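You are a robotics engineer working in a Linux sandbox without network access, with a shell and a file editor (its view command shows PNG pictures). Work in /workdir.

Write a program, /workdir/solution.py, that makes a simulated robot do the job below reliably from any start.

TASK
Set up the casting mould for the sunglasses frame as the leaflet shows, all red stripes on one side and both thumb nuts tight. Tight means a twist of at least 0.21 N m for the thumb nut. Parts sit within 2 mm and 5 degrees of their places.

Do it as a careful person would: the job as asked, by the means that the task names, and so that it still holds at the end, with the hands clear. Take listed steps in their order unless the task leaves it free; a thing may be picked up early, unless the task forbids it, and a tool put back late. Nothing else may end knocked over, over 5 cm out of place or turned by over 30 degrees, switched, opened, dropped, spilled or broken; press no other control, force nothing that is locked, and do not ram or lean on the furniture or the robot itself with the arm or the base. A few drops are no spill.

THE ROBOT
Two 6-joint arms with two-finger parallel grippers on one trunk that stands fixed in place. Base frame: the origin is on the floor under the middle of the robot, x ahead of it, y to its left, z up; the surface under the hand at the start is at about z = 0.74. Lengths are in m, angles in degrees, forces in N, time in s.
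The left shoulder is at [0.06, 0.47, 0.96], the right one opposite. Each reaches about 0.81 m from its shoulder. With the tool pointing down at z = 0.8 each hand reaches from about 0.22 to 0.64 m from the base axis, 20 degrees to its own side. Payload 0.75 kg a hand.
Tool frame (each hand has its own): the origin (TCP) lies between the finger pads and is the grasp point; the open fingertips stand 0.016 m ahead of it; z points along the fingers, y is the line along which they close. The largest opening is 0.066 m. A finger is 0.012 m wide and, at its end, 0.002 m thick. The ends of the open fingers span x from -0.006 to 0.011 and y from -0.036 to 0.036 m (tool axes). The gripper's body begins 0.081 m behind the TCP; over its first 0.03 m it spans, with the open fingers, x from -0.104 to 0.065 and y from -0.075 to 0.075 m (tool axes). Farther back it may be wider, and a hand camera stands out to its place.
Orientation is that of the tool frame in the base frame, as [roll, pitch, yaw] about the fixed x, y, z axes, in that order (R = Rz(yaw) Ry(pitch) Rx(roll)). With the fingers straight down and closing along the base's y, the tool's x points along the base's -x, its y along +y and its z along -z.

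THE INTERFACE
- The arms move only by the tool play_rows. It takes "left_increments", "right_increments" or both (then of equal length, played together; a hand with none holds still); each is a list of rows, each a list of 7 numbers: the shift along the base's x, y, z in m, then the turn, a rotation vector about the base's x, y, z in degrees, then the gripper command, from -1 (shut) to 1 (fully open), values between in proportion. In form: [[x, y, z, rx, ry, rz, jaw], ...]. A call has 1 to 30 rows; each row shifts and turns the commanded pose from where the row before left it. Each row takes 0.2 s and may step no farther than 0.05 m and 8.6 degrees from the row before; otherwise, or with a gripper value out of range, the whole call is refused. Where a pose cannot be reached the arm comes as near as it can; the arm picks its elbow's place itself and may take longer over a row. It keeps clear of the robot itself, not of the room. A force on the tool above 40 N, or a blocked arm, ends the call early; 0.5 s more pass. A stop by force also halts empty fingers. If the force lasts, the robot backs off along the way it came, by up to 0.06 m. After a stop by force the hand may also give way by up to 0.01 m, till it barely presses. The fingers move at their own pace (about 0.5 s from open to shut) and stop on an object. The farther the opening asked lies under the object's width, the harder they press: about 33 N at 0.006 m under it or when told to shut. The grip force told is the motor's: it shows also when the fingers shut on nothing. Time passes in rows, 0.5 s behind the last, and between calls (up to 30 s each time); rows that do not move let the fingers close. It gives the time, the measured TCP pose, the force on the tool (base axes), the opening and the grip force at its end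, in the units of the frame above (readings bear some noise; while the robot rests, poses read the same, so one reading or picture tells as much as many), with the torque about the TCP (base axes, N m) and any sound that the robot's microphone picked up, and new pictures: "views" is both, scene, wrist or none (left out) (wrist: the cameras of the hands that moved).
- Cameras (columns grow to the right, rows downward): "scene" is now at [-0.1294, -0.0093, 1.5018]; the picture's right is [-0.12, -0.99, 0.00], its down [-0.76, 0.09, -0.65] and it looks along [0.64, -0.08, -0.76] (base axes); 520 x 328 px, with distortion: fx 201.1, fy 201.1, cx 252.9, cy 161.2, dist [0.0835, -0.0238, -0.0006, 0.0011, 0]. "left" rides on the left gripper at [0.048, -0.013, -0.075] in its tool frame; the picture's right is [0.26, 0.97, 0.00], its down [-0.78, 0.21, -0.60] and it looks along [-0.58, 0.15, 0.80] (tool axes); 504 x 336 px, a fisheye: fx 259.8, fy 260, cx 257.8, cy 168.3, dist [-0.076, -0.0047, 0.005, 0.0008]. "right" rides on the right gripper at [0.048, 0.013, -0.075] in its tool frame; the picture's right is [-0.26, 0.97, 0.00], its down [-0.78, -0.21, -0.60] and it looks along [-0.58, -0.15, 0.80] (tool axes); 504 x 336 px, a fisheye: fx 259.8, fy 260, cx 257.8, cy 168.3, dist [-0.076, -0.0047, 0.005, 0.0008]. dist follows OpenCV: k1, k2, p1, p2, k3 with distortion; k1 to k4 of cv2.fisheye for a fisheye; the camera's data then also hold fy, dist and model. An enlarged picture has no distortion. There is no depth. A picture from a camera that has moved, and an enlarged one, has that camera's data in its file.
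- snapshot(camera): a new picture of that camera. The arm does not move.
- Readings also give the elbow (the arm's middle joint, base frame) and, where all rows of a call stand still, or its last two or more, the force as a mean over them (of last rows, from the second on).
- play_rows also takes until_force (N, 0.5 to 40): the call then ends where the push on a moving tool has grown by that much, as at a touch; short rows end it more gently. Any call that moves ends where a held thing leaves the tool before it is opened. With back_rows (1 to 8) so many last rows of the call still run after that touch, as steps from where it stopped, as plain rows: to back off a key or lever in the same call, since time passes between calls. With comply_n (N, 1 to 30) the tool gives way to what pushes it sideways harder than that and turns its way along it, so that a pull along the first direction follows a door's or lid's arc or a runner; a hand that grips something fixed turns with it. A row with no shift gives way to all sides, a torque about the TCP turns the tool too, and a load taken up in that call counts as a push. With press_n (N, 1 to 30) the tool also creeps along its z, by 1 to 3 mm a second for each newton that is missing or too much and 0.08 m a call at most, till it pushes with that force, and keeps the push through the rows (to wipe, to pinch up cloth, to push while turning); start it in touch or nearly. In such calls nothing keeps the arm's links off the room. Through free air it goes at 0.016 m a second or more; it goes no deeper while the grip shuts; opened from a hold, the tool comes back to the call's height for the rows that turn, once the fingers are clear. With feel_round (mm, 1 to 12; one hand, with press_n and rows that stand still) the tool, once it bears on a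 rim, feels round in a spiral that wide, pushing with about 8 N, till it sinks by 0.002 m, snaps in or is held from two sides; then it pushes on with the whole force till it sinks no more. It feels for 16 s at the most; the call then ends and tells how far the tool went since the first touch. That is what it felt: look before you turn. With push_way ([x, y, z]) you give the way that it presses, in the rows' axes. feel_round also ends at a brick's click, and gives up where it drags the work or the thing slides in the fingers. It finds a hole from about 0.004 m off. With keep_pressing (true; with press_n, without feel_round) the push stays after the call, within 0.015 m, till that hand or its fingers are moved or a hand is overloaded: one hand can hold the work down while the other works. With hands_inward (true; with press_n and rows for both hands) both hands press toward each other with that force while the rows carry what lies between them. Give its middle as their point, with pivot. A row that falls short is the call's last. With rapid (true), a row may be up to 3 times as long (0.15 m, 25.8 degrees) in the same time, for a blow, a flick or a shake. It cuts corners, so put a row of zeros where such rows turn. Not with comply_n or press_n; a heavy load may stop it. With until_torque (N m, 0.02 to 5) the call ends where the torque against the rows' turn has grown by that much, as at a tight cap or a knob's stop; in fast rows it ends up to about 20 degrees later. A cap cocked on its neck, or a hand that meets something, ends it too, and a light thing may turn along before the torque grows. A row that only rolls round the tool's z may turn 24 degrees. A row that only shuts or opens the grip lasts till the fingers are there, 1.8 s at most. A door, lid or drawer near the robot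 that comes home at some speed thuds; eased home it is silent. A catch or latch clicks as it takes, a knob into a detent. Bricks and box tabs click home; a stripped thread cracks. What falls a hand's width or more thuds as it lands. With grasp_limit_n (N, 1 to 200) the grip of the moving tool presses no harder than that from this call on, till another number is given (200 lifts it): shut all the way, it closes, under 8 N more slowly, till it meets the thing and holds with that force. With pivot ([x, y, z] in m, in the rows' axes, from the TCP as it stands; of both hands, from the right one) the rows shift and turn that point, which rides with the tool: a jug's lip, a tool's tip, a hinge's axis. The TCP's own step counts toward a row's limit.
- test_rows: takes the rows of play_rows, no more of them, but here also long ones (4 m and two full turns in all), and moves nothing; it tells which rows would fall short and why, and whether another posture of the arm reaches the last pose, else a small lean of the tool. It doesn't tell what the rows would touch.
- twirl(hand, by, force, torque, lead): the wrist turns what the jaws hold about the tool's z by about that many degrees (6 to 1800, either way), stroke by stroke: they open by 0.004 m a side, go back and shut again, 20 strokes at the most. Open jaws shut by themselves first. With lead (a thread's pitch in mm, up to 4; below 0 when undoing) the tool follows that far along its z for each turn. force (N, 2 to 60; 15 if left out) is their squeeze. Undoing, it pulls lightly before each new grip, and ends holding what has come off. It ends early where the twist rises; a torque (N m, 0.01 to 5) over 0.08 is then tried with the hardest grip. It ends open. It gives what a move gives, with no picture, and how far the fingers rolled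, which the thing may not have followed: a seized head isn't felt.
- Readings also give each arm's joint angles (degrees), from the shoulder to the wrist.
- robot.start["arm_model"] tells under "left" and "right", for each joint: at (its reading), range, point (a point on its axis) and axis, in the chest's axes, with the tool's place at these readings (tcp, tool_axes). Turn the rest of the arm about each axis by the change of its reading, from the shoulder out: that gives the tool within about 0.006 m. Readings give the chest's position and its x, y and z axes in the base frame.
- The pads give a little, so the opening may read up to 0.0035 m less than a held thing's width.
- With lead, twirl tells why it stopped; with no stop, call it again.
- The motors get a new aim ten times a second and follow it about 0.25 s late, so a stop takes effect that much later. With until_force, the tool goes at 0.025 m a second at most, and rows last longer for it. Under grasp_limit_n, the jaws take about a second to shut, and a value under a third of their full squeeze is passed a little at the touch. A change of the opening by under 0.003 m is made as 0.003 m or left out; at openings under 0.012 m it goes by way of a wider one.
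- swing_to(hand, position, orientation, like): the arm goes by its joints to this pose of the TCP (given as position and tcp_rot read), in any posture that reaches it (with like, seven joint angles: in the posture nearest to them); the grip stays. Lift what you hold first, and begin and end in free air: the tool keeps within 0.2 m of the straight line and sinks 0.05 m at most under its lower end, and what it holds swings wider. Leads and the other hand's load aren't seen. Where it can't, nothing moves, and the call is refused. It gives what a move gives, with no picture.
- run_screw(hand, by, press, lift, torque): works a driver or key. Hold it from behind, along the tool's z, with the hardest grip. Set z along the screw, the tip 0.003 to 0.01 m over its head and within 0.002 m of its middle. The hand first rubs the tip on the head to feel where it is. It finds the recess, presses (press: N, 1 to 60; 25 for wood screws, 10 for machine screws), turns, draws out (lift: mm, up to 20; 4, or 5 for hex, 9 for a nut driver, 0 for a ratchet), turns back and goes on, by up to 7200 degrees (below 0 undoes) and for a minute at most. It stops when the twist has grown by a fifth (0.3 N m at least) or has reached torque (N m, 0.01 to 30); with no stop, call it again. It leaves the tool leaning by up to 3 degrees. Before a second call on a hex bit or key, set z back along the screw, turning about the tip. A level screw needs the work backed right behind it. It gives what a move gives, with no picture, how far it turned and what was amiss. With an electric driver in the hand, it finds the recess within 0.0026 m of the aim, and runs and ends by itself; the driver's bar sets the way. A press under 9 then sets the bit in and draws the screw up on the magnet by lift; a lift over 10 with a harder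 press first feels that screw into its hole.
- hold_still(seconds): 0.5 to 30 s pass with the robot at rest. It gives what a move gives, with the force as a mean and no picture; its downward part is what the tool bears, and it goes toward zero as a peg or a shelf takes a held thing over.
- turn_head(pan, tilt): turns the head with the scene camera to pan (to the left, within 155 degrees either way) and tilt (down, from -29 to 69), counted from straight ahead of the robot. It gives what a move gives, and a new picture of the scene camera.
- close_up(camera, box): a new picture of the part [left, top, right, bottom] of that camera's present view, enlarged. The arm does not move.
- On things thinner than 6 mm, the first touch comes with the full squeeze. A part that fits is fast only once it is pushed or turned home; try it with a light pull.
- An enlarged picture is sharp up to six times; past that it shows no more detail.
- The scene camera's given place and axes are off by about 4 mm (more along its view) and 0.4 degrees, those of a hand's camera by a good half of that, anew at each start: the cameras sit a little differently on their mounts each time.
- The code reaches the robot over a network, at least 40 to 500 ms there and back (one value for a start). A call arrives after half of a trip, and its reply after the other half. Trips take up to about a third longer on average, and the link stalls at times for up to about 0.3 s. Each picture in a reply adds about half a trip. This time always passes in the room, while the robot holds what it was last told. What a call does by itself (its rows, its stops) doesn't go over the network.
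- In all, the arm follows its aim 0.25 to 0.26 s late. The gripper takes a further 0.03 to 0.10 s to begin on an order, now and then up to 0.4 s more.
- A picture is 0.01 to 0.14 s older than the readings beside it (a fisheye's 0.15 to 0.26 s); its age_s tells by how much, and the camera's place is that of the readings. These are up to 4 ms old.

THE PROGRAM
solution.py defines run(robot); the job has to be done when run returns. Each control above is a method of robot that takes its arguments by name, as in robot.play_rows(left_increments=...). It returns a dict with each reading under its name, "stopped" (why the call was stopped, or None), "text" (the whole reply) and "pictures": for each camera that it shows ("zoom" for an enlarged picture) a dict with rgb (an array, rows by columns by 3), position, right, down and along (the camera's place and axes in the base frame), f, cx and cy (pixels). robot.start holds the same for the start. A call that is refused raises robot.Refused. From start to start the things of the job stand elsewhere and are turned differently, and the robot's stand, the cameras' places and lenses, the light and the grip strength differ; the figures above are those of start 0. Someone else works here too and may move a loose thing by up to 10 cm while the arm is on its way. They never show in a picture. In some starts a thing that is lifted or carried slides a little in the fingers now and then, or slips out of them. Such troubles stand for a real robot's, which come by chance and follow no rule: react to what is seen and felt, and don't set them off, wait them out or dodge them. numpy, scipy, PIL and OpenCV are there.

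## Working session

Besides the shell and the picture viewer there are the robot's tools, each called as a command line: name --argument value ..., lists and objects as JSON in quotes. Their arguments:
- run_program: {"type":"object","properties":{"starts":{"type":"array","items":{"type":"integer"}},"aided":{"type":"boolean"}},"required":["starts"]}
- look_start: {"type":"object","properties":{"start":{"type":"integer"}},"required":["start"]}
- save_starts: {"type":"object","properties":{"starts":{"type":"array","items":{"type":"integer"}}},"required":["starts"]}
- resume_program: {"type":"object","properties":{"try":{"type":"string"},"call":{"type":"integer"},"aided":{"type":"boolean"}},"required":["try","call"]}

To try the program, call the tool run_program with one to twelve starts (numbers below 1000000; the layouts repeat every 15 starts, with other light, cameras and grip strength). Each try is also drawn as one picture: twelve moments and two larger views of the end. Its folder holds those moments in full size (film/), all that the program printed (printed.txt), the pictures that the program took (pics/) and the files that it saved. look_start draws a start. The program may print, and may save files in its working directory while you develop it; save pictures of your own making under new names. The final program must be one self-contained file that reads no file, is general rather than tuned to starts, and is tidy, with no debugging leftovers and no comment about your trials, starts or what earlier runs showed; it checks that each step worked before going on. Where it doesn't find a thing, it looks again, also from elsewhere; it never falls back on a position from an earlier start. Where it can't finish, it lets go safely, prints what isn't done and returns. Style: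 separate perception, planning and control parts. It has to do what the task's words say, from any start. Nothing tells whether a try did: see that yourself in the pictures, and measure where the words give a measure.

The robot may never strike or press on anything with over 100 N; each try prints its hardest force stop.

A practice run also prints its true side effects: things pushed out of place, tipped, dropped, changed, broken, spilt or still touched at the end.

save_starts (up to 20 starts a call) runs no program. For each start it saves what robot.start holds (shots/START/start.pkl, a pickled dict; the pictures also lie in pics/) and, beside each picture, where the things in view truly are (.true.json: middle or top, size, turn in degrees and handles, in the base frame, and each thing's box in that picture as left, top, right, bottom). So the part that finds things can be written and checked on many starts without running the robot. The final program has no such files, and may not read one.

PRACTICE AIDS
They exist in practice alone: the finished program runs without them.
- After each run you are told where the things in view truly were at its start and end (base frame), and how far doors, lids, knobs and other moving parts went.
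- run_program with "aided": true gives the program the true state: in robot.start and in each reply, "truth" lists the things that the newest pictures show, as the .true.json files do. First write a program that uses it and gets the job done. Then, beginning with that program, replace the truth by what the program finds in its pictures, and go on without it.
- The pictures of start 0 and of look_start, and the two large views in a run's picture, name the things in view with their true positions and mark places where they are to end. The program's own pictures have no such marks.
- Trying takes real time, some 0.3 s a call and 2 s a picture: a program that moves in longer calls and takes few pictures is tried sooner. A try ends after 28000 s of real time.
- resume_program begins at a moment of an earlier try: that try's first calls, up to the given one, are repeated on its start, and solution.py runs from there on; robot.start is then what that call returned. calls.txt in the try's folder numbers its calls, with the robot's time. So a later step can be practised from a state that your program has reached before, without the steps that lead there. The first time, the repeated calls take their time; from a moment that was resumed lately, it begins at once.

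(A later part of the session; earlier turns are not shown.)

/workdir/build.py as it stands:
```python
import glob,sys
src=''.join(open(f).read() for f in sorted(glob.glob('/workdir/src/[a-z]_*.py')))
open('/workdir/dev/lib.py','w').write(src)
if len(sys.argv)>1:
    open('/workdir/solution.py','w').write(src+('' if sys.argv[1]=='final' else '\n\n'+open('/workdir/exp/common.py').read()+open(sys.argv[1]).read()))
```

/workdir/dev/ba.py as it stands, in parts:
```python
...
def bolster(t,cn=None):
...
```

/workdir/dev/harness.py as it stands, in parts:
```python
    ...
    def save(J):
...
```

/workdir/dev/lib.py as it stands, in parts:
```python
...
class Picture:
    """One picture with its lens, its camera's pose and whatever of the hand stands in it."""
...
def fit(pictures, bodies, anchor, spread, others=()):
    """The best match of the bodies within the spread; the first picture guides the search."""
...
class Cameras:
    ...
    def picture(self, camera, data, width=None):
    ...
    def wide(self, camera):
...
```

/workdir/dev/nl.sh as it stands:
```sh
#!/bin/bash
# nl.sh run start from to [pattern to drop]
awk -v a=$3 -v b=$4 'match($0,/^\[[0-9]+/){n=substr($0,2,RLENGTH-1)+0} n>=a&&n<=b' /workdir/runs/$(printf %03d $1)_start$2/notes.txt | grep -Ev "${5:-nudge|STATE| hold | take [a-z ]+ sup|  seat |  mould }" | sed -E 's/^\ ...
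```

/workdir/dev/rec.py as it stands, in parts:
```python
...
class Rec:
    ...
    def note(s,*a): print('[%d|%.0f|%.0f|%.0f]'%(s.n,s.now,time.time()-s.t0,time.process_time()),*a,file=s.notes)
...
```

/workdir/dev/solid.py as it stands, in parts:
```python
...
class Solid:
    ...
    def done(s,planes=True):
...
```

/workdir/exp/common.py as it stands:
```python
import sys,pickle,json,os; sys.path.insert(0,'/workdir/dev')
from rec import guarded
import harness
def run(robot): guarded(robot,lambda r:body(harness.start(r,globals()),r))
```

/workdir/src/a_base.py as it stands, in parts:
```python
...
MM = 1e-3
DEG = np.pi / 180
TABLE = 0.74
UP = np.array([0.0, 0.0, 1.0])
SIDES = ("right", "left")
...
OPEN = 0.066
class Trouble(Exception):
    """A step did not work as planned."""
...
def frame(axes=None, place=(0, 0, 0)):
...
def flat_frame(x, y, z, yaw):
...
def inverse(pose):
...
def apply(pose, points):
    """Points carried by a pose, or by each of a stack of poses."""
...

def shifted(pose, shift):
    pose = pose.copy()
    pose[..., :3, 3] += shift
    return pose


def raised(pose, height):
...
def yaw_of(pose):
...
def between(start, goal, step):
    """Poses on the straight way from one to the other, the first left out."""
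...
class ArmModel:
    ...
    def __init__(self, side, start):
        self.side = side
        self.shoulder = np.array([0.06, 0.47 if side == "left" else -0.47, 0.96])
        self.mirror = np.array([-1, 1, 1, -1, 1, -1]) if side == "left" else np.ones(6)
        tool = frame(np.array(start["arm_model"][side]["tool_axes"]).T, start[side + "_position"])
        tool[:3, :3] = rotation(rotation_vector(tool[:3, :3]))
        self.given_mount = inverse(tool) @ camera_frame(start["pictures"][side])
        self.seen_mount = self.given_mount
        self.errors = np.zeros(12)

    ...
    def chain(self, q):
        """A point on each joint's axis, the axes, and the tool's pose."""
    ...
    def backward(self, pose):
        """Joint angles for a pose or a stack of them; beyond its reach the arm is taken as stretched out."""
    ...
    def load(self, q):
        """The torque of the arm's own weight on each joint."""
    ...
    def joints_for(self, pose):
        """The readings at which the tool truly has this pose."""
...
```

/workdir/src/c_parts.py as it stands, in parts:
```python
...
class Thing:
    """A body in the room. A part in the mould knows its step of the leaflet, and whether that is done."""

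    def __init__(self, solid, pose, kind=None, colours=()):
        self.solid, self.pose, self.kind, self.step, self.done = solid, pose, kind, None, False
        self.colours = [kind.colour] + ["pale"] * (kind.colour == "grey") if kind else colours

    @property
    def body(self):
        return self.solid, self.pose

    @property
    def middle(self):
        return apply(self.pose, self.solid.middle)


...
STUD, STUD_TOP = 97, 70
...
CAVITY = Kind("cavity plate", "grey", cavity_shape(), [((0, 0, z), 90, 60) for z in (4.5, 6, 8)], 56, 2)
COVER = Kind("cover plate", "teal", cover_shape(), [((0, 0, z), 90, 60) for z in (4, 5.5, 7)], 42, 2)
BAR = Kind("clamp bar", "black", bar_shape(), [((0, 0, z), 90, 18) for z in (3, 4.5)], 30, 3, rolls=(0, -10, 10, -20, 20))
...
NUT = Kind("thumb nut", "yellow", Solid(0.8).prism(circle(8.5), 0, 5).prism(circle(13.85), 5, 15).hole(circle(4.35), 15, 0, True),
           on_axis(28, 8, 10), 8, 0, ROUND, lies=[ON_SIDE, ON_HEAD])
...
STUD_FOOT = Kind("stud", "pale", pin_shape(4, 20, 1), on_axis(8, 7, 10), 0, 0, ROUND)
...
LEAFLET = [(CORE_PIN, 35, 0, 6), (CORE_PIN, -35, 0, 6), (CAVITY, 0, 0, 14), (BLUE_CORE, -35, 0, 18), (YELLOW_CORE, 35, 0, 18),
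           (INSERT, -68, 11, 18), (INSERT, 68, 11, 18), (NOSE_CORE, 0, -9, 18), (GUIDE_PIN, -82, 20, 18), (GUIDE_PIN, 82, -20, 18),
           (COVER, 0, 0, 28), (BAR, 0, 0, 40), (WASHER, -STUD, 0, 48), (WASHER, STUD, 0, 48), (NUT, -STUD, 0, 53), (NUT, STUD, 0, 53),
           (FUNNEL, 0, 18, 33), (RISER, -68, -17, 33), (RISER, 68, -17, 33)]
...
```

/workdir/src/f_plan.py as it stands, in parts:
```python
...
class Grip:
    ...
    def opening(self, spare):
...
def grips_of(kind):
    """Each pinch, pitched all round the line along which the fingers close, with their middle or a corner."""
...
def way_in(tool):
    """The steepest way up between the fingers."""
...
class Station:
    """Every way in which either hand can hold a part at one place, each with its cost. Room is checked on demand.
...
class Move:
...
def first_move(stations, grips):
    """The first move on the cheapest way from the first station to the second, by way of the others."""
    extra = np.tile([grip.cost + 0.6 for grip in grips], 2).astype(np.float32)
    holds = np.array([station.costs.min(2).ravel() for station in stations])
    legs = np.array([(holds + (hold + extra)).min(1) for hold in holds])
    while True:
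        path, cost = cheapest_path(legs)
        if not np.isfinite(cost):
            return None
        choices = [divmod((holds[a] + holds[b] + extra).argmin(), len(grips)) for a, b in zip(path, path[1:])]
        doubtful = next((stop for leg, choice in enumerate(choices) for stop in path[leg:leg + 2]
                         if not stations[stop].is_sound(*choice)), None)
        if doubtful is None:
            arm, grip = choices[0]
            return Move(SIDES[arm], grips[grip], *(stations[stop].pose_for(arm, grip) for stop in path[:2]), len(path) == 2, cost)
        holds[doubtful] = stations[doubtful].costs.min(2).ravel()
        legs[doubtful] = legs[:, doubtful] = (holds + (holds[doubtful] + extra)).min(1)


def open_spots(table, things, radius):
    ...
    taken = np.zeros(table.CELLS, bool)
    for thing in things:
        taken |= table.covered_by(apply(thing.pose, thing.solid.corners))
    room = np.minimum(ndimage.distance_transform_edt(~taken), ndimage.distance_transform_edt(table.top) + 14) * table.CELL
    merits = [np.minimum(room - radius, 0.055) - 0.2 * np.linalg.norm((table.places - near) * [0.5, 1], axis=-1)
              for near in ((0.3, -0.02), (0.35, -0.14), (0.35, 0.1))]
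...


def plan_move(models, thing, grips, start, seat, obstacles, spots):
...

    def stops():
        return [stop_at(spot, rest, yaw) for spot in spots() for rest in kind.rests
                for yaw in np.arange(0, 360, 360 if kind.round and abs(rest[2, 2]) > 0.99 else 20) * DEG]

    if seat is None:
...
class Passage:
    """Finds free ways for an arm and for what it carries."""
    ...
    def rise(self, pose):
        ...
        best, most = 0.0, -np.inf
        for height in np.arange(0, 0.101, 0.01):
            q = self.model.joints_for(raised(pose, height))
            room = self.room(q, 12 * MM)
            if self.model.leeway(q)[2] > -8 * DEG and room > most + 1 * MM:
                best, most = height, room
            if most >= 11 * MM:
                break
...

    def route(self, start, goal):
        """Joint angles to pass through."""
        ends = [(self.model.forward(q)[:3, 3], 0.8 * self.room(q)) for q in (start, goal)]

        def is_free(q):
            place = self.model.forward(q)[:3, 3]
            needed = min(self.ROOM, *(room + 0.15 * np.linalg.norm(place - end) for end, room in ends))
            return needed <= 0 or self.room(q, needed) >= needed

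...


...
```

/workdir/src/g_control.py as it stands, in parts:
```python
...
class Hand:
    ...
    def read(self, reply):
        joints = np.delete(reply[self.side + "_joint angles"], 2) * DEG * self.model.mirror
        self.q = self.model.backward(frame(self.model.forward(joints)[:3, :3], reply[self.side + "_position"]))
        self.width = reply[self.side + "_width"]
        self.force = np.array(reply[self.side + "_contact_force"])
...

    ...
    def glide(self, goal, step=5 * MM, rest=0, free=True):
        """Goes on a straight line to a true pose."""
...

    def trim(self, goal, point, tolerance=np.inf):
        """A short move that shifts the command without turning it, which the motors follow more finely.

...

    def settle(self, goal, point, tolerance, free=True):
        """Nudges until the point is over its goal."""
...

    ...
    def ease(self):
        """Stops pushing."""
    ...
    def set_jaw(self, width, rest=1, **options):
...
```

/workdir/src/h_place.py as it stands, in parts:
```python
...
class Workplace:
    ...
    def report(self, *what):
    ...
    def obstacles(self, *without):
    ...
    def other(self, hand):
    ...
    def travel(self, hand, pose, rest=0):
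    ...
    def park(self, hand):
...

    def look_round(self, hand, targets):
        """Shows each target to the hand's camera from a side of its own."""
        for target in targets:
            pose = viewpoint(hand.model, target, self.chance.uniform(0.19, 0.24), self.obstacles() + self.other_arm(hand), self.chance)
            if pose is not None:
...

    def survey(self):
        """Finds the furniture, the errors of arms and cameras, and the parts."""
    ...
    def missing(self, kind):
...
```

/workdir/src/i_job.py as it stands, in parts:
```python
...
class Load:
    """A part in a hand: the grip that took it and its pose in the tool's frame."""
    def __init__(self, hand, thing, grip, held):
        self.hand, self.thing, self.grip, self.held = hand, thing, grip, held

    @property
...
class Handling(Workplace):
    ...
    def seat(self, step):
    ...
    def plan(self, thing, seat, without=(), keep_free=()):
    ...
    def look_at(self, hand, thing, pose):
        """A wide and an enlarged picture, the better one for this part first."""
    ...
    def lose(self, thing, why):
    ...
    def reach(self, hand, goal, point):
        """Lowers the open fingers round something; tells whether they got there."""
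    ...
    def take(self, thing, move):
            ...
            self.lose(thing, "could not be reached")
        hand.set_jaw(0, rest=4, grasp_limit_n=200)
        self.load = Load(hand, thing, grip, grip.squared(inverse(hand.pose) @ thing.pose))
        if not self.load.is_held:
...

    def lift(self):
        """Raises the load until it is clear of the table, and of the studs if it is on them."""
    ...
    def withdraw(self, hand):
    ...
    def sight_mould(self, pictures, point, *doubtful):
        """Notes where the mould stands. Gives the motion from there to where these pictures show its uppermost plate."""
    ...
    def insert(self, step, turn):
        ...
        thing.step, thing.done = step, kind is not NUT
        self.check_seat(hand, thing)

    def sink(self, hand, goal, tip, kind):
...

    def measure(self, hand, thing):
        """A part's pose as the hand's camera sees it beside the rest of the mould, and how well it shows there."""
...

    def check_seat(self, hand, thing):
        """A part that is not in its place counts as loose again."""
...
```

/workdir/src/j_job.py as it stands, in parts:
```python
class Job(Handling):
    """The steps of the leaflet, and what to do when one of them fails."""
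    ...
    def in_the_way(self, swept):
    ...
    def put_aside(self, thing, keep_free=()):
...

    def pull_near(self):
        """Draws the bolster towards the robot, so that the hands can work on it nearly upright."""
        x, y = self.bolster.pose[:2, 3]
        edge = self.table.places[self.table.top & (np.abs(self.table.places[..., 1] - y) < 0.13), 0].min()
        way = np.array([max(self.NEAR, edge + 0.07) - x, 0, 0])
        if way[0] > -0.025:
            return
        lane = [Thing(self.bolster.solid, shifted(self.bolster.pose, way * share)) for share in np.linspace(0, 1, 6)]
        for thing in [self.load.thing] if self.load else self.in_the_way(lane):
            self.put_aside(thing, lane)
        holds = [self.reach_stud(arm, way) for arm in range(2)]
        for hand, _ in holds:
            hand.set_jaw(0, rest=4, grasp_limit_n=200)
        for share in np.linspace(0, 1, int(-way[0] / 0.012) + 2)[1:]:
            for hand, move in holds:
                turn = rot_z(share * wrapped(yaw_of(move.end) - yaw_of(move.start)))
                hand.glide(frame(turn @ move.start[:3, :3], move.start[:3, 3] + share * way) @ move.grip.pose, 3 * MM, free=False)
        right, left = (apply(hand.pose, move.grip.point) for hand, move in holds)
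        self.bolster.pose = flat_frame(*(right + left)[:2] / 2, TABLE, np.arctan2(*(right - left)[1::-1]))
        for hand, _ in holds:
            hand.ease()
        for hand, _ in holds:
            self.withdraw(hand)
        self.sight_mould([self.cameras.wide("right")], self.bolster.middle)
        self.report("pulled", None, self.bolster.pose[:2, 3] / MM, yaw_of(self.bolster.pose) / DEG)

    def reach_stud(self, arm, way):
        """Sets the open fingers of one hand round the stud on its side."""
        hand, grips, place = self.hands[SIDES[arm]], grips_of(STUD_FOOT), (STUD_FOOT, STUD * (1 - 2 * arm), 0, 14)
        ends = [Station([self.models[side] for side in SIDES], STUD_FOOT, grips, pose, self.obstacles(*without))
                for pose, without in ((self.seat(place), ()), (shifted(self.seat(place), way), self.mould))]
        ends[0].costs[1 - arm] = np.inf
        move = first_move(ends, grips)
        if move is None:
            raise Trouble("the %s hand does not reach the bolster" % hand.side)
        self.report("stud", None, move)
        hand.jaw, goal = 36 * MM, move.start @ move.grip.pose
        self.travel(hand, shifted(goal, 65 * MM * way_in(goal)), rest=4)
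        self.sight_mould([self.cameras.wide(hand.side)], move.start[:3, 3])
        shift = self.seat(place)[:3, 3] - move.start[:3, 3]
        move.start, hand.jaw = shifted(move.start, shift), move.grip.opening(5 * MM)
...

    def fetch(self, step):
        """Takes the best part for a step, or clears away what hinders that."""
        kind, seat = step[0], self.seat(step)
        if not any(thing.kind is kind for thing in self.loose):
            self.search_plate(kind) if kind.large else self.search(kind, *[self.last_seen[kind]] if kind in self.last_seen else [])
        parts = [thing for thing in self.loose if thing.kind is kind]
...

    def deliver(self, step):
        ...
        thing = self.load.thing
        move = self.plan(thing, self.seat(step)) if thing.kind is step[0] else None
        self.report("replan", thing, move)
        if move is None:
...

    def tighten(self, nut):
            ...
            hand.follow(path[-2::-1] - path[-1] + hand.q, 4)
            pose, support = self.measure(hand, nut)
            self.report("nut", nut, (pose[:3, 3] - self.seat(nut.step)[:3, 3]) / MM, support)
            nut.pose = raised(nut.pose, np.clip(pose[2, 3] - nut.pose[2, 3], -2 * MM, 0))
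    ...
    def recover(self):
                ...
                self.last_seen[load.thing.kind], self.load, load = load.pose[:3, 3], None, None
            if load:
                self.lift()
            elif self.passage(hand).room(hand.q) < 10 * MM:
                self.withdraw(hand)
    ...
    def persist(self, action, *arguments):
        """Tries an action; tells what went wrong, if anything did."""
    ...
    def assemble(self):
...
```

```bash
cd /workdir && cp -r src dev/src_bak_$(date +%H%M) && python3 - <<'E'
import re
def sub(f,a,b):
    s=open(f).read(); assert s.count(a)==1,(f,a,s.count(a)); open(f,'w').write(s.replace(a,b))
def cut(f,a,b,new=''):
    s=open(f).read(); i=s.index(a); j=s.index(b,i) if b else len(s); open(f,'w').write(s[:i]+new+s[j:])
g='src/g_control.py'
cut(g,'    def trim(','    def settle(')
cut(g,'        joints = np.delete(','        self.width =','''        axes = Rotation.from_euler("xyz", reply[self.side + "_tcp_rot"], degrees=True).as_matrix()
        self.q = self.model.backward(frame(axes, reply[self.side + "_position"]))
''')
sub('src/a_base.py','''        self.mirror = np.array([-1, 1, 1, -1, 1, -1]) if side == "left" else np.ones(6)
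''','')
f='src/f_plan.py'
sub(f,'''        for height in np.arange(0, 0.101, 0.01):
            q = self.model.joints_for(raised(pose, height))
            room = self.room(q, 12 * MM)
''','''        for height in np.arange(0, 0.111, 0.01):
            q = self.model.joints_for(raised(pose, height))
            room = self.room(q)
''')
sub(f,'if most >= 11 * MM:','if most >= self.ROOM - 1 * MM:')
sub(f,'''    def route(self, start, goal):
        """Joint angles to pass through."""''','''    def route(self, start, goal, wanted=ROOM):
        """Joint angles to pass through, with the wanted room where that can be had."""''')
sub(f,'needed = min(self.ROOM, *(room + 0.15 * np.linalg.norm(place - end) for end, room in ends))','needed = min(wanted, *(room + 8 * wanted * np.linalg.norm(place - end) for end, room in ends))')
sub(f,'''            if not np.isfinite(cost):
                raise Trouble("there is no free way''','''            if not np.isfinite(cost):
                if wanted > 5 * MM:
                    return self.route(start, goal, wanted / 2)
                raise Trouble("there is no free way''')
cut(f,'    room = np.minimum(ndimage.distance_transform_edt(~taken)','    merits = [','''    room, rim = (ndimage.distance_transform_edt(free) * table.CELL for free in (~taken, table.top))
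    room = np.minimum(room, rim + 25 * MM) * (rim > radius + 25 * MM)
''')
sub(f,'''    def stops():
        return [''','''    def stops():
        if kind.large:
            return [Station(models, kind, grips, thing.home, obstacles)]
        return [''')
sub('src/c_parts.py','''        self.solid, self.pose, self.kind, self.step, self.done = solid, pose, kind, None, False
''','''        self.solid, self.pose, self.kind, self.home, self.step, self.done = solid, pose, kind, None, None, False
''')
sub('src/c_parts.py','''"""A body in the room. A part in the mould knows its step of the leaflet, and whether that is done."""''','''"""A body in the room.

    A part knows where it was first picked up and, once in the mould, its step of the leaflet and whether that is done.
    """''')
i='src/i_job.py'
sub(i,'''        hand.set_jaw(0, rest=4, grasp_limit_n=200)
        self.load = Load''','''        thing.home = thing.pose if thing.home is None else thing.home
        hand.set_jaw(0, rest=4, grasp_limit_n=200)
        self.load = Load''')
sub(i,'        self.check_seat(hand, thing)\n','        self.inspect(hand, [thing])\n')
cut(i,'    def measure(self, hand, thing):',None,'''    def study(self, hand, thing):
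        """Pictures of a part in the mould, with their camera's pose in the mould's own frame."""
        pictures = self.look_at(hand, thing, thing.pose)
        seen = self.sight_mould(pictures, thing.middle, thing)[1]
        back = inverse(seen @ self.bolster.pose)
        return [Picture(picture.data, back @ picture.pose, carried(back, picture.blockers)) for picture in pictures]

    def measure(self, pictures, thing):
        """A part's pose in the mould, how far that is from where it should be, and the match that tells so."""
        back = inverse(self.bolster.pose)
        foot = frame(None, apply(back, thing.middle) - UP * thing.kind.height / 2)
        match = fit(pictures, carried(back, [thing.body]), foot, np.array([0.5, 0.5, 2, 3, 3, 1.5]) * np.repeat([MM, DEG], 3),
                    carried(back, self.obstacles(thing)))
        pose = self.bolster.pose @ match.motion @ back @ thing.pose
        off = apply(pose, thing.solid.corners) - apply(thing.pose, thing.solid.corners)
        self.report("seat", thing, "side %.1f high %.1f..%.1f" % (np.linalg.norm(off[:, :2], axis=1).max() / MM, off[:, 2].min() / MM, off[:, 2].max() / MM), match, len(pictures))
        return pose, max(np.linalg.norm(off[:, :2], axis=1).max(), off[:, 2].max()), match

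    def inspect(self, hand, things):
        """Looks at parts in the mould, in doubt from several sides. One that is not in its place counts as loose again."""
        if Passage(hand.model, OPEN, [], self.obstacles()).room(hand.q, 3 * MM) >= 3 * MM:
            hand.set_jaw(OPEN, rest=3)
        views, findings = {thing: [] for thing in things}, {}
        for _ in itertools.chain([None], self.look_round(hand, [np.mean([thing.middle for thing in things], axis=0)] * 3, 0.15)):
            for thing in list(views):
                views[thing][:0] = self.study(hand, thing)
                findings[thing] = _, off, match = self.measure(views[thing], thing)
                if off < 1.5 * MM and match.support > 0.6 and match.count > 25:
                    del views[thing], findings[thing]
            if not views:
                return
        for thing, (pose, off, match) in findings.items():
            if match.support < 0.45 or off > 2 * MM:
                self.mould.remove(thing)
                self.loose.append(thing)
                thing.pose, thing.step, thing.done = pose, None, False
                if match.support < 0.45:
                    self.lose(thing, "is not to be seen in its place")
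                raise Trouble("the %s does not sit right" % thing.kind.name)
''')
sub('src/a_base.py','def shifted(pose, shift):','''def carried(motion, bodies):
    """Bodies, each a solid with its pose, after a motion."""
    return [(solid, motion @ pose) for solid, pose in bodies]


def shifted(pose, shift):''')
h='src/h_place.py'
sub(h,'def look_round(self, hand, targets):','def look_round(self, hand, targets, distance=0.19):')
sub(h,'self.chance.uniform(0.19, 0.24)','distance + self.chance.uniform(0, 0.05)')
j='src/j_job.py'
cut(j,'    def pull_near(self):','    def fetch(','''    def pull_near(self):
        """Draws the bolster towards the robot, so that the hands can work on it nearly upright."""
        start = self.bolster.pose
        edge = self.table.places[self.table.top & (np.abs(self.table.places[..., 1] - start[1, 3]) < 0.13), 0].min()
        goal = flat_frame(max(self.NEAR, edge + 0.07), start[1, 3], TABLE, np.sign(yaw_of(start)) * np.pi / 2)
        if start[0, 3] < goal[0, 3] + 0.025:
            return
        lane = [Thing(self.bolster.solid, pose) for pose in [start, *between(start, goal, 0.04)]]
        for thing in [self.load.thing] if self.load else self.in_the_way(lane):
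            self.put_aside(thing, lane)
        holds = [self.reach_stud(arm, [inverse(start) @ each.pose for each in lane]) for arm in range(2)]
        for hand, _, _ in holds:
            hand.set_jaw(0, rest=4, grasp_limit_n=200)
        for pose in between(self.bolster.pose, goal, 12 * MM):
            for hand, hold, _ in holds:
                hand.glide(pose @ hold, 3 * MM, free=False)
        right, left = (apply(hand.pose, point) for hand, _, point in holds)
        self.bolster.pose = flat_frame(*(right + left)[:2] / 2, TABLE, np.arctan2(*((left - right) * goal[1, 0])[1::-1]))
        for hand, _, _ in holds:
            hand.ease()
        for hand, _, _ in holds:
            self.withdraw(hand)
        self.sight_mould([self.cameras.wide("right")], self.bolster.middle)
        self.report("pulled", None, self.bolster.pose[:2, 3] / MM, yaw_of(self.bolster.pose) / DEG)

    def reach_stud(self, arm, lane):
        """Sets the open fingers of one hand round the stud on its side, so that they can follow it along the lane.

        Gives the hand, its pose in the bolster's frame, and the point that pinches.
        """
        hand, grips, start = self.hands[SIDES[arm]], grips_of(STUD_FOOT), self.bolster.pose
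        foot = frame(None, np.array([STUD * (2 * arm - 1) * np.sign(start[1, 0]), 0, 14]) * MM)
        passing = [body for pose in lane for body in carried(start @ inverse(start @ pose), self.obstacles(self.bolster))]
        first, *later = (Station([self.models[side] for side in SIDES], STUD_FOOT, grips, start @ pose @ foot,
                                 passing + [self.bolster.body]) for pose in lane)
        first.costs += np.mean([station.costs for station in later], axis=0)
        first.costs[1 - arm] = np.inf
        move = first_move([first, first], grips)
        if move is None:
            raise Trouble("the %s hand does not reach the bolster" % hand.side)
        self.report("stud", None, move)
        hand.jaw, goal = 36 * MM, move.start @ move.grip.pose
        hold = inverse(start) @ goal
        self.travel(hand, shifted(goal, 65 * MM * way_in(goal)), rest=4)
        self.sight_mould([self.cameras.wide(hand.side)], move.start[:3, 3])
        hand.jaw = move.grip.opening(5 * MM)
        if not self.reach(hand, self.bolster.pose @ hold, move.grip.point):
            raise Trouble("the %s hand does not get round the stud" % hand.side)
        return hand, hold, move.grip.point

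    def review(self):
        """Looks over the small parts that stand free on the mould, which a hand may have brushed since they went in."""
        exposed = list(itertools.takewhile(lambda thing: thing.kind not in (None, CAVITY, COVER, BAR, NUT), self.mould[::-1]))
        for hand in self.hands.values():
            things = [thing for thing in exposed if (thing.middle[1] > self.bolster.middle[1] + 0.01) == (hand.side == "left")]
            if things:
                self.park(self.other(hand))
                next(self.look_round(hand, [np.mean([thing.middle for thing in things], axis=0)], 0.15), None)
                self.inspect(hand, things)

''')
sub(j,'''        if not any(thing.kind is kind for thing in self.loose):
''','''        if kind.large:
            self.review()
        if self.missing(kind):
''')
sub(j,'''            pose, support = self.measure(hand, nut)
            self.report("nut", nut, (pose[:3, 3] - self.seat(nut.step)[:3, 3]) / MM, support)''','''            pose, _, match = self.measure(self.study(hand, nut), nut)
            self.report("nut", nut, (pose[:3, 3] - self.seat(nut.step)[:3, 3]) / MM, match)''')
sub(j,'''        move = self.plan(thing, self.seat(step)) if thing.kind is step[0] else None
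''','''        move = self.plan(thing, self.seat(step)) if thing.kind is step[0] and not self.load.balked else None
''')
sub(i,'''        self.hand, self.thing, self.grip, self.held = hand, thing, grip, held
''','''        self.hand, self.thing, self.grip, self.held, self.failures = hand, thing, grip, held, 0
''')
sub(j,'and not self.load.balked else None','and self.load.failures < 2 else None')
sub(j,'''            if load:
                self.lift()''','''            if load:
                load.failures += 1
                self.lift()''')
E
cat > exp/a.py <<'E'
def body(J,r):
    st=int(os.getcwd().split('start')[-1].split('/')[0]) if 'start' in os.getcwd() else -1
    if not J.bolster:
        J.survey();r.note('FOUND',len(J.loose),*['%s%s%.1f/%.2f'%(t.kind.name[:5],(t.middle/MM).round(0).astype(int),t.pose[2,2],getattr(t,'score',0)) for t in J.loose])
        J.save()
    if st in SHORT:
        left=J.steps_left
        J.steps_left=lambda:[s for s in left() if LEAFLET.index(s)==2 or LEAFLET.index(s)>=10]
        J.save=lambda:None
    if len(J.mould)==1:
        for k in range(3):
            if not J.persist(J.pull_near): break
    J.assemble()
    J.review()
    for h in J.hands.values(): J.park(h)
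    r.note('DONE')
SHORT=()
E
python3 build.py exp/a.py && head -1 runs/019_start0/notes.txt
```

```text
[0|0|0|0] /workdir/runs/019_start0
```

```bash
cd /workdir && python3 - <<'E'
def sub(f,a,b):
    s=open(f).read(); assert s.count(a)==1,(f,a,s.count(a)); open(f,'w').write(s.replace(a,b))
j='src/j_job.py'
sub(j,'[inverse(start) @ each.pose for each in lane]','[each.pose for each in lane]')
sub(j,'grips_of(STUD_FOOT), self.bolster.pose','grips_of(STUD_FOOT), lane[0]')
sub(j,'start @ inverse(start @ pose)','start @ inverse(pose)')
sub(j,'grips, start @ pose @ foot,','grips, pose @ foot,')
E
cat > exp/a.py <<'E'
def body(J,r):
    st=int(os.getcwd().split('start')[-1].split('/')[0]) if 'start' in os.getcwd() else -1
    if not J.bolster:
        J.survey();r.note('FOUND',len(J.loose),*['%s%s%.1f/%.2f'%(t.kind.name[:5],(t.middle/MM).round(0).astype(int),t.pose[2,2],getattr(t,'score',0)) for t in J.loose])
        J.save()
    if st in SHORT:
        left=Job.steps_left
        Job.steps_left=lambda J:[s for s in left(J) if LEAFLET.index(s)==2 or LEAFLET.index(s)>=10]
    if len(J.mould)==1:
        for k in range(3):
            if not J.persist(J.pull_near): break
    J.assemble()
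    J.review()
    for h in J.hands.values(): J.park(h)
    r.note('DONE')
SHORT=(4,7)
E
cat > dev/ov.sh <<'E'
#!/bin/bash
# ov.sh RUN : overview of troubles
for d in /workdir/runs/$(printf %03d $1)_start*; do echo "== $(basename $d) $(grep -E '\] +step ' $d/notes.txt | tail -1 | cut -c1-60) $(tail -1 $d/notes.txt|cut -c1-40)"; grep -E "${2:-TROUBLE|FAIL|STOPPED|SOUND|aside|DONE}" $d/notes.txt | sed -E 's/^\[([0-9]+)\|[0-9|]+\] */\1 /; s/ +/ /g' | cut -c1-${W:-150}; done
E
chmod +x dev/ov.sh; python3 build.py exp/a.py; python3 -c "import ast;ast.parse(open('solution.py').read())"
```

```text
(no output)
```

run_program --starts '[0,3,4,7,11]' --aided true

```text
start 0: the program ran to its end; ended at 2199 s after 1130 calls; force stops 0; side effects: none; picture: runs/025_start0/film.png
truly, at the start (base frame, m): cavity plate middle [0.435, 0.284, 0.766], turned -105.0 degrees; cover plate middle [0.529, 0.258, 0.765], turned -105.0 degrees; clamp bar middle [0.606, 0.237, 0.763], turned -105.0 degrees; blue lens core middle [0.607, -0.424, 0.763], turned 152.0 degrees; yellow lens core middle [0.407, -0.251, 0.763], turned -90.0 degrees; nose core middle [0.569, -0.207, 0.763], turned 34.0 degrees; hinge insert middle [0.464, -0.223, 0.756], turned -90.0 degrees; guide pin middle [0.464, -0.305, 0.756], turned -90.0 degrees; thick washer middle [0.521, -0.233, 0.761], turned -90.0 degrees; hinge insert middle [0.367, -0.288, 0.751], turned -149.0 degrees; guide pin middle [0.366, -0.247, 0.751], turned -177.0 degrees; thick washer middle [0.521, -0.289, 0.761], turned -90.0 degrees; vent riser middle [0.45, -0.459, 0.762], turned -7.0 degrees; pouring funnel middle [0.587, -0.325, 0.767], turned -90.0 degrees; thumb nut middle [0.547, -0.384,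 0.759], turned 96.0 degrees; thumb nut middle [0.45, -0.344, 0.759], turned -130.0 degrees
truly, at the end (base frame, m): cavity plate middle [0.389, -0.065, 0.761], turned -97.0 degrees; cover plate middle [0.39, -0.065, 0.774], turned -97.0 degrees; clamp bar middle [0.39, -0.065, 0.784], turned -97.0 degrees; blue lens core middle [0.393, -0.03, 0.769], turned -97.0 degrees; yellow lens core middle [0.385, -0.098, 0.769], turned -97.0 degrees; nose core middle [0.38, -0.063, 0.769], turned -97.0 degrees; thick washer middle [0.401, 0.032, 0.791], turned -151.0 degrees; vent riser middle [0.364, -0.13, 0.795], turned 24.0 degrees; thick washer middle [0.378, -0.161, 0.79], turned 158.0 degrees; vent riser middle [0.381, 0.005, 0.796], turned -57.0 degrees; pouring funnel middle [0.407, -0.067, 0.795], turned -90.0 degrees; thumb nut middle [0.378, -0.161, 0.8], turned -44.0 degrees; thumb nut middle [0.401, 0.032, 0.806], turned 52.0 degrees; right mould parts board middle [0.497, -0.325, 0.751], turned -90.0 degrees; left mould parts board middle [0.517, 0.261, 0.749], turned -105.0 degrees

start 3: the program ran to its end; ended at 1341 s after 700 calls; force stops 1, the hardest at 40 N; side effects: none; picture: runs/025_start3/film.png
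truly, at the start (base frame, m): cavity plate middle [0.506, 0.233, 0.766], turned -91.0 degrees; cover plate middle [0.603, 0.232, 0.765], turned -91.0 degrees; clamp bar middle [0.683, 0.231, 0.763], turned -91.0 degrees; blue lens core middle [0.474, -0.376, 0.763], turned 35.0 degrees; yellow lens core middle [0.462, -0.251, 0.763], turned -90.0 degrees; nose core middle [0.498, -0.409, 0.763], turned -137.0 degrees; hinge insert middle [0.493, -0.19, 0.751], turned -125.0 degrees; core pin middle [0.502, -0.458, 0.754], turned -30.0 degrees; thick washer middle [0.576, -0.233, 0.761], turned -90.0 degrees; vent riser middle [0.696, -0.193, 0.762], turned -26.0 degrees; hinge insert middle [0.519, -0.264, 0.756], turned -90.0 degrees; core pin middle [0.713, -0.242, 0.754], turned 163.0 degrees; thick washer middle [0.576, -0.289, 0.761], turned -90.0 degrees; vent riser middle [0.553, -0.457, 0.762], turned -153.0 degrees; pouring funnel middle [0.642, -0.325, 0.767], turned -90.0 degrees; thumb nut middle [0.554, -0.35, 0.759], turned 36.0 degrees
truly, at the end (base frame, m): cavity plate middle [0.463, -0.039, 0.761], turned -90.0 degrees; cover plate middle [0.463, -0.04, 0.774], turned -90.0 degrees; clamp bar middle [0.683, 0.231, 0.763], turned -91.0 degrees; blue lens core middle [0.463, -0.005, 0.769], turned -90.0 degrees; yellow lens core middle [0.463, -0.073, 0.769], turned -90.0 degrees; nose core middle [0.454, -0.039, 0.769], turned -90.0 degrees; hinge insert middle [0.474, -0.107, 0.769], turned 90.0 degrees; guide pin middle [0.443, -0.121, 0.769], turned 60.0 degrees; core pin middle [0.463, -0.074, 0.76], turned 169.0 degrees; thick washer middle [0.574, -0.233, 0.761], turned -90.0 degrees; vent riser middle [0.696, -0.193, 0.762], turned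 -26.0 degrees; hinge insert middle [0.474, 0.029, 0.769], turned 90.0 degrees; guide pin middle [0.483, 0.043, 0.769], turned 101.0 degrees; core pin middle [0.463, -0.004, 0.76], turned -101.0 degrees; vent riser middle [0.553, -0.457, 0.762], turned -153.0 degrees; pouring funnel middle [0.64, -0.325, 0.767], turned -90.0 degrees

start 4: the program ran to its end; ended at 2343 s after 986 calls; force stops 0; side effects: none; picture: runs/025_start4/film.png
truly, at the start (base frame, m): cavity plate middle [0.385, 0.23, 0.766], turned -79.0 degrees; cover plate middle [0.481, 0.248, 0.765], turned -79.0 degrees; clamp bar middle [0.559, 0.262, 0.763], turned -79.0 degrees; blue lens core middle [0.328, -0.384, 0.763], turned -33.0 degrees; yellow lens core middle [0.328, -0.248, 0.763], turned 110.0 degrees; nose core middle [0.427, -0.344, 0.763], turned -124.0 degrees; hinge insert middle [0.478, -0.454, 0.751], turned -88.0 degrees; guide pin middle [0.319, -0.308, 0.751], turned -27.0 degrees; core pin middle [0.409, -0.191, 0.754], turned -17.0 degrees; thick washer middle [0.471, -0.233, 0.761], turned -90.0 degrees; hinge insert middle [0.514, -0.19, 0.751], turned -13.0 degrees; core pin middle [0.347, -0.456, 0.754], turned -44.0 degrees; thick washer middle [0.471, -0.289, 0.761], turned -90.0 degrees; vent riser middle [0.597, -0.338, 0.746], turned -90.0 degrees; pouring funnel middle [0.537, -0.325, 0.767], turned -90.0 degrees; thumb nut middle [0.426, -0.266, 0.759], turned -29.0 degrees
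truly, at the end (base frame, m): cavity plate middle [0.375, -0.055, 0.761], turned -91.0 degrees; cover plate middle [0.376, -0.055, 0.774], turned -91.0 degrees; clamp bar middle [0.375, -0.055, 0.784], turned -91.0 degrees; blue lens core middle [0.328, -0.384, 0.763], turned -33.0 degrees; yellow lens core middle [0.328, -0.248, 0.763], turned 110.0 degrees; nose core middle [0.427, -0.344, 0.763], turned -124.0 degrees; thick washer middle [0.375, -0.151, 0.79], turned 4.0 degrees; vent riser middle [0.359, 0.013, 0.795], turned 65.0 degrees; hinge insert middle [0.514, -0.19, 0.751], turned -13.0 degrees; core pin middle [0.347, -0.456, 0.754], turned -44.0 degrees; thick washer middle [0.376, 0.042, 0.79], turned 136.0 degrees; vent riser middle [0.358, -0.122, 0.795], turned 164.0 degrees; pouring funnel middle [0.394, -0.055, 0.795], turned -72.0 degrees; thumb nut middle [0.374, -0.151, 0.8], turned -116.0 degrees; thumb nut middle [0.377, 0.043, 0.8], turned 98.0 degrees; right mould parts board middle [0.449, -0.325, 0.751], turned -90.0 degrees

start 7: the program ran to its end; ended at 1667 s after 792 calls; force stops 0; side effects: none; picture: runs/025_start7/film.png
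truly, at the start (base frame, m): cavity plate middle [0.446, 0.26, 0.766], turned -81.0 degrees; cover plate middle [0.542, 0.274, 0.765], turned -81.0 degrees; clamp bar middle [0.621, 0.286, 0.763], turned -81.0 degrees; blue lens core middle [0.5, -0.463, 0.758], turned 180.0 degrees; yellow lens core middle [0.41, -0.311, 0.763], turned 82.0 degrees; nose core middle [0.649, -0.252, 0.747], turned -77.0 degrees; hinge insert middle [0.366, -0.446, 0.751], turned 76.0 degrees; guide pin middle [0.367, -0.285, 0.751], turned -19.0 degrees; core pin middle [0.464, -0.387, 0.759], turned -90.0 degrees; thick washer middle [0.521, -0.233, 0.761], turned -90.0 degrees; vent riser middle [0.647, -0.402, 0.746], turned -84.0 degrees; hinge insert middle [0.464, -0.264, 0.756], turned -90.0 degrees; guide pin middle [0.464, -0.346, 0.756], turned -90.0 degrees; core pin middle [0.497, -0.193, 0.754], turned -99.0 degrees; thick washer middle [0.521, -0.289, 0.761], turned -90.0 degrees; vent riser middle [0.587, -0.403, 0.767], turned -90.0 degrees
truly, at the end (base frame, m): cavity plate middle [0.372, -0.048, 0.761], turned -89.0 degrees; cover plate middle [0.372, -0.048, 0.774], turned -89.0 degrees; clamp bar middle [0.372, -0.048, 0.784], turned -89.0 degrees; blue lens core middle [0.5, -0.463, 0.758], turned 180.0 degrees; yellow lens core middle [0.41, -0.311, 0.763], turned 82.0 degrees; nose core middle [0.649, -0.252, 0.747], turned -77.0 degrees; thick washer middle [0.373, -0.145, 0.79], turned 18.0 degrees; vent riser middle [0.356, -0.116, 0.795], turned 125.0 degrees; core pin middle [0.497, -0.193, 0.754], turned -99.0 degrees; thick washer middle [0.37, 0.049, 0.79], turned 32.0 degrees; vent riser middle [0.354, 0.02, 0.795], turned 48.0 degrees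; pouring funnel middle [0.39, -0.047, 0.795], turned 34.0 degrees; thumb nut middle [0.369, 0.049, 0.8], turned -111.0 degrees; thumb nut middle [0.373, -0.145, 0.8], turned -165.0 degrees; right mould parts board middle [0.499, -0.325, 0.751], turned -90.0 degrees; left mould parts board middle [0.53, 0.272, 0.749], turned -81.0 degrees

start 11: the program ran to its end; ended at 1446 s after 685 calls; force stops 0; side effects: none; picture: runs/025_start11/film.png
truly, at the start (base frame, m): cavity plate middle [0.482, 0.224, 0.766], turned -106.0 degrees; cover plate middle [0.575, 0.197, 0.765], turned -106.0 degrees; clamp bar middle [0.651, 0.174, 0.763], turned -106.0 degrees; blue lens core middle [0.496, -0.403, 0.763], turned 49.0 degrees; yellow lens core middle [0.457, -0.301, 0.763], turned -90.0 degrees; nose core middle [0.467, -0.521, 0.75], turned -5.0 degrees; hinge insert middle [0.417, -0.262, 0.751], turned 81.0 degrees; guide pin middle [0.514, -0.355, 0.756], turned -90.0 degrees; core pin middle [0.416, -0.303, 0.754], turned 45.0 degrees; thick washer middle [0.571, -0.283, 0.761], turned -90.0 degrees; vent riser middle [0.48, -0.226, 0.746], turned 3.0 degrees; guide pin middle [0.421, -0.386, 0.751], turned -88.0 degrees; core pin middle [0.416, -0.426, 0.754], turned -120.0 degrees; thick washer middle [0.571, -0.339, 0.761], turned -90.0 degrees; vent riser middle [0.637, -0.453, 0.767], turned -90.0 degrees; pouring funnel middle [0.683, -0.384, 0.762], turned 135.0 degrees
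truly, at the end (base frame, m): cavity plate middle [0.42, -0.094, 0.761], turned -92.0 degrees; cover plate middle [0.42, -0.094, 0.774], turned -92.0 degrees; clamp bar middle [0.651, 0.174, 0.763], turned -106.0 degrees; blue lens core middle [0.421, -0.06, 0.769], turned -92.0 degrees; yellow lens core middle [0.419, -0.128, 0.769], turned -92.0 degrees; nose core middle [0.411, -0.093, 0.769], turned 88.0 degrees; hinge insert middle [0.428, -0.163, 0.77], turned -92.0 degrees; guide pin middle [0.443, -0.013, 0.769], turned 175.0 degrees; core pin middle [0.419, -0.129, 0.76], turned -39.0 degrees; thick washer middle [0.571, -0.283, 0.761], turned -90.0 degrees; vent riser middle [0.398, 0.071, 0.746], turned 170.0 degrees; hinge insert middle [0.433, -0.027, 0.77], turned 88.0 degrees; guide pin middle [0.397, -0.175, 0.769], turned -1.0 degrees; core pin middle [0.421, -0.059, 0.76], turned 99.0 degrees; thick washer middle [0.571, -0.339, 0.761], turned -90.0 degrees; vent riser middle [0.637, -0.453, 0.767], turned -90.0 degrees
```

```bash
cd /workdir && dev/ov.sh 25
```

```text
== 025_start0 [1084|2107|3205|167]   step  18 riser [1130|2199|3295|179] end
332 STOPPED play_rows stopped in row 7 (right hand): the held thing left the tool; the commanded pose is now the measured one
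332 TROUBLE the right arm was stopped: stopped in row 7 (right hand): the held thing left the tool; the commanded pose is now the measured one
869 STOPPED play_rows stopped in row 18 (left hand): the held thing left the tool; the commanded pose is now the measured one
995 STOPPED play_rows stopped in row 14 (right hand): the held thing left the tool; the commanded pose is now the measured one
1031 TROUBLE the funnel does not go into its place
1130 DONE
== 025_start11 [685|1445|1621|113]   step  11 clamp bar [685|1445|1621|113] end
86 aside riser right cost 1.80 w12 final True lean 21>20 q [ 55. 59. 54. 9. 48. 148.] end [401. 95. 746.]
101 aside riser right cost 1.52 w12 final True lean 69>21 q [ 56. 58. 56. 10. 46. 148.] end [401. 95. 746.]
685 FAIL __init__:1140 < stops:1239 < plan_move:1248 < plan:1725 < fetch:2001 < advance:2062 < persist:2084 < assemble:2098 < body:2119 ValueError('ma
== 025_start3 [700|1340|1531|119]   step  11 clamp bar [700|1340|1532|119] end
581 TROUBLE the hinge insert does not sit right
601 STOPPED play_rows stopped in row 2 (left hand): the force on the tool passed its limit at 40 N (the readings are from after the stop); the command
601 TROUBLE the left arm was stopped: stopped in row 2 (left hand): the force on the tool passed its limit at 40 N (the readings are from after the st
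700 FAIL __init__:1140 < stops:1239 < plan_move:1248 < plan:1725 < fetch:2001 < advance:2062 < persist:2084 < assemble:2098 < body:2119 ValueError('ma
== 025_start4 [939|2246|3613|139]   step  18 riser [986|2343|3704|148] end
185 STOPPED play_rows stopped in row 6 (left hand): the held thing left the tool; the commanded pose is now the measured one
185 TROUBLE the left arm was stopped: stopped in row 6 (left hand): the held thing left the tool; the commanded pose is now the measured one
324 TROUBLE the fingers missed the washer
563 STOPPED play_rows stopped in row 15 (left hand): the held thing left the tool; the commanded pose is now the measured one
702 STOPPED play_rows stopped in row 16 (right hand): the held thing left the tool; the commanded pose is now the measured one
738 TROUBLE the funnel does not go into its place
745 TROUBLE the mould is not where it was
754 aside funnel right cost 0.90 w34 final True lean 1>1 q [ 39. 57. 47. 2. 75. 142.] end [ 507. -100. 740.]
841 TROUBLE the riser does not go into its place
861 TROUBLE the riser does not go into its place
864 aside riser right cost 0.76 w12 final True lean 8>8 q [ 41. 51. 63. -4. 61. -140.] end [ 502. -108. 740.]
986 DONE
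== 025_start7 [743|1571|2679|118]   step  18 riser [792|1667|2755|126] end
469 STOPPED play_rows stopped in row 13 (left hand): the held thing left the tool; the commanded pose is now the measured one
496 TROUBLE the mould is not where it was
620 STOPPED play_rows stopped in row 20 (right hand): the held thing left the tool; the commanded pose is now the measured one
656 TROUBLE the funnel does not go into its place
792 DONE
```

View /workdir/runs/025_start0/film.png

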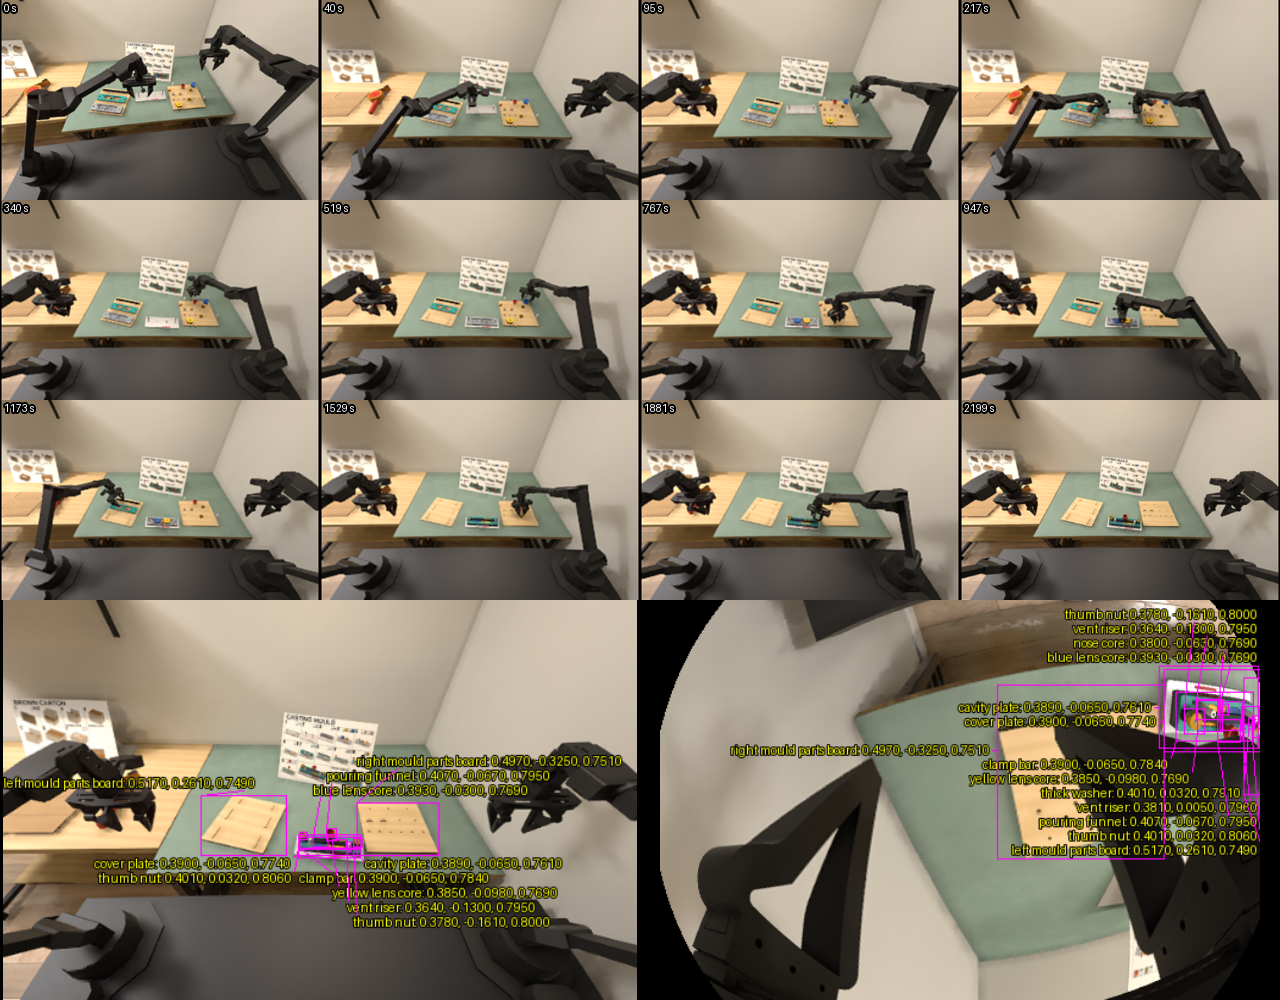

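```bash
cd /workdir && W=220 dev/nl.sh 25 0 830 875 "nudge|STATE|fit " ; echo; W=220 dev/nl.sh 25 0 900 1000 "nudge|STATE|fit |  seat|TRUTH"
```

```text
834 near [-0.27 0.87 3.25] [-0.1 0.17 -0.]
835 home [-0.23 0.84 10.74] [-0.19 0.17 0.3]
841 seat thumb nut side 0.9 high -1.2..-0.7 sup 0.81 n 362 2
841 TRUTH thumb n [404 49 808] bolster [399 -48 775]
841 step 14 thumb nut
841 stroke thumb nut left 43 1.0633726377548842
854 pinch [0.1 -1.06 -0.24] [-0.12 0.09 -0.14]
857 turned thumb nut None [0.08 0.15 0.] [-0.34 -0.13 0.11] [-11.1 12.7 -1.8] 0.0269 [-50601.28 46983.99 61810.16] [-34.08 4153.18 8954.42]
863 seat thumb nut side 0.8 high -2.0..-1.7 sup 0.69 n 422 2
863 TRUTH thumb n [404 49 807] bolster [399 -48 775]
863 nut thumb nut [-0.53 0.49 5.67] sup 0.69 n 422
863 TRUTH thumb n [404 49 807] bolster [399 -48 775]
869 STOPPED play_rows stopped in row 18 (left hand): the held thing left the tool; the commanded pose is now the measured one
869 turned thumb nut stopped in row 18 (left hand): the held thing left the tool; the commanded pose is now the measured one [0.32 0.19 0.02] [-0.27 -0.1 0.01] [-2.8 3.4 -0.8] 0.0 [-50459.46 46650.79 60792.68] [6.71 4103
872 step 15 thumb nut
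872 plan thumb nut right cost 0.60 w28 final True lean 0>0 q [46. 33. 91. -3. 56. -133.] end [394. -145. 793.]

905 step 15 thumb nut
905 stroke thumb nut right 43 1.0633726377548842
917 pinch [0.56 -0.34 1.29] [0.02 -0.34 0.09]
920 turned thumb nut None [-0.03 0.04 0.01] [0.04 -0.28 0.14] [-0.8 -1.4 4.1] 0.0269 [45454.02 32187.87 90003.65] [-187.29 3391.79 9151.29]
926 nut thumb nut [-0.46 0.16 6.35] sup 0.69 n 430
930 turned thumb nut None [-0.01 0.23 -0.02] [-0.04 0.04 0.12] [-1.6 -1. 1.4] 0.0269 [45319.43 32393.89 89787.07] [-159.85 3432.8 9174.53]
936 nut thumb nut [-0.5 0.07 5.1] sup 0.74 n 430
943 turned thumb nut None [0.02 0.08 -0.08] [0.17 -0.16 0.1] [3.3 3.8 -0.5] 0.0269 [45359.73 32502.61 90213.75] [-156.33 3391.25 9170.9]
949 nut thumb nut [-0.38 0.01 4.09] sup 0.70 n 430
953 turned thumb nut None [-0.05 0.12 -0.05] [0.12 -0.17 0.11] [-3.3 -2. 2.4] 0.0269 [45735.81 32552.54 90532.61] [-169.45 3403.4 9199.11]
959 nut thumb nut [-0.4 0.04 2.94] sup 0.72 n 422
963 turned thumb nut None [-0.1 0.11 -0.01] [0.26 -0.26 0.1] [-5.2 -5.8 0.5] 0.0269 [45920.24 32632.54 90462.63] [-169.82 3416.85 9272.47]
969 nut thumb nut [-0.31 0.02 1.88] sup 0.71 n 422
975 turned thumb nut None [0.07 0.06 -0.01] [-0.12 0. 0.15] [-0.5 0.7 2.4] 0.0269 [46078.38 32792.69 90331.55] [-149.82 3463.92 9305.02]
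981 nut thumb nut [-0.2 0.34 0.47] sup 0.72 n 422
985 turned thumb nut None [0.34 0.02 -0.03] [-0.28 -0.03 0.07] [1.2 0.5 2.] 0.0269 [46324.37 32897.6 90203.12] [-192.05 3509.73 9401.26]
991 nut thumb nut [-0.13 0.1 0.25] sup 0.68 n 414
995 STOPPED play_rows stopped in row 14 (right hand): the held thing left the tool; the commanded pose is now the measured one
995 turned thumb nut stopped in row 14 (right hand): the held thing left the tool; the commanded pose is now the measured one [0.37 -0.35 0.01] [-0.18 0.21 -0.01] [4.2 4. 0.5] 0.0 [46897.52 32862.28 90146.16] [-58.79 335
998 step 16 funnel
998 plan funnel right cost 0.60 w34 final True lean 0>0 q [51. 46. 64. -3. 70. -123.] end [409. -54. 773.]
```

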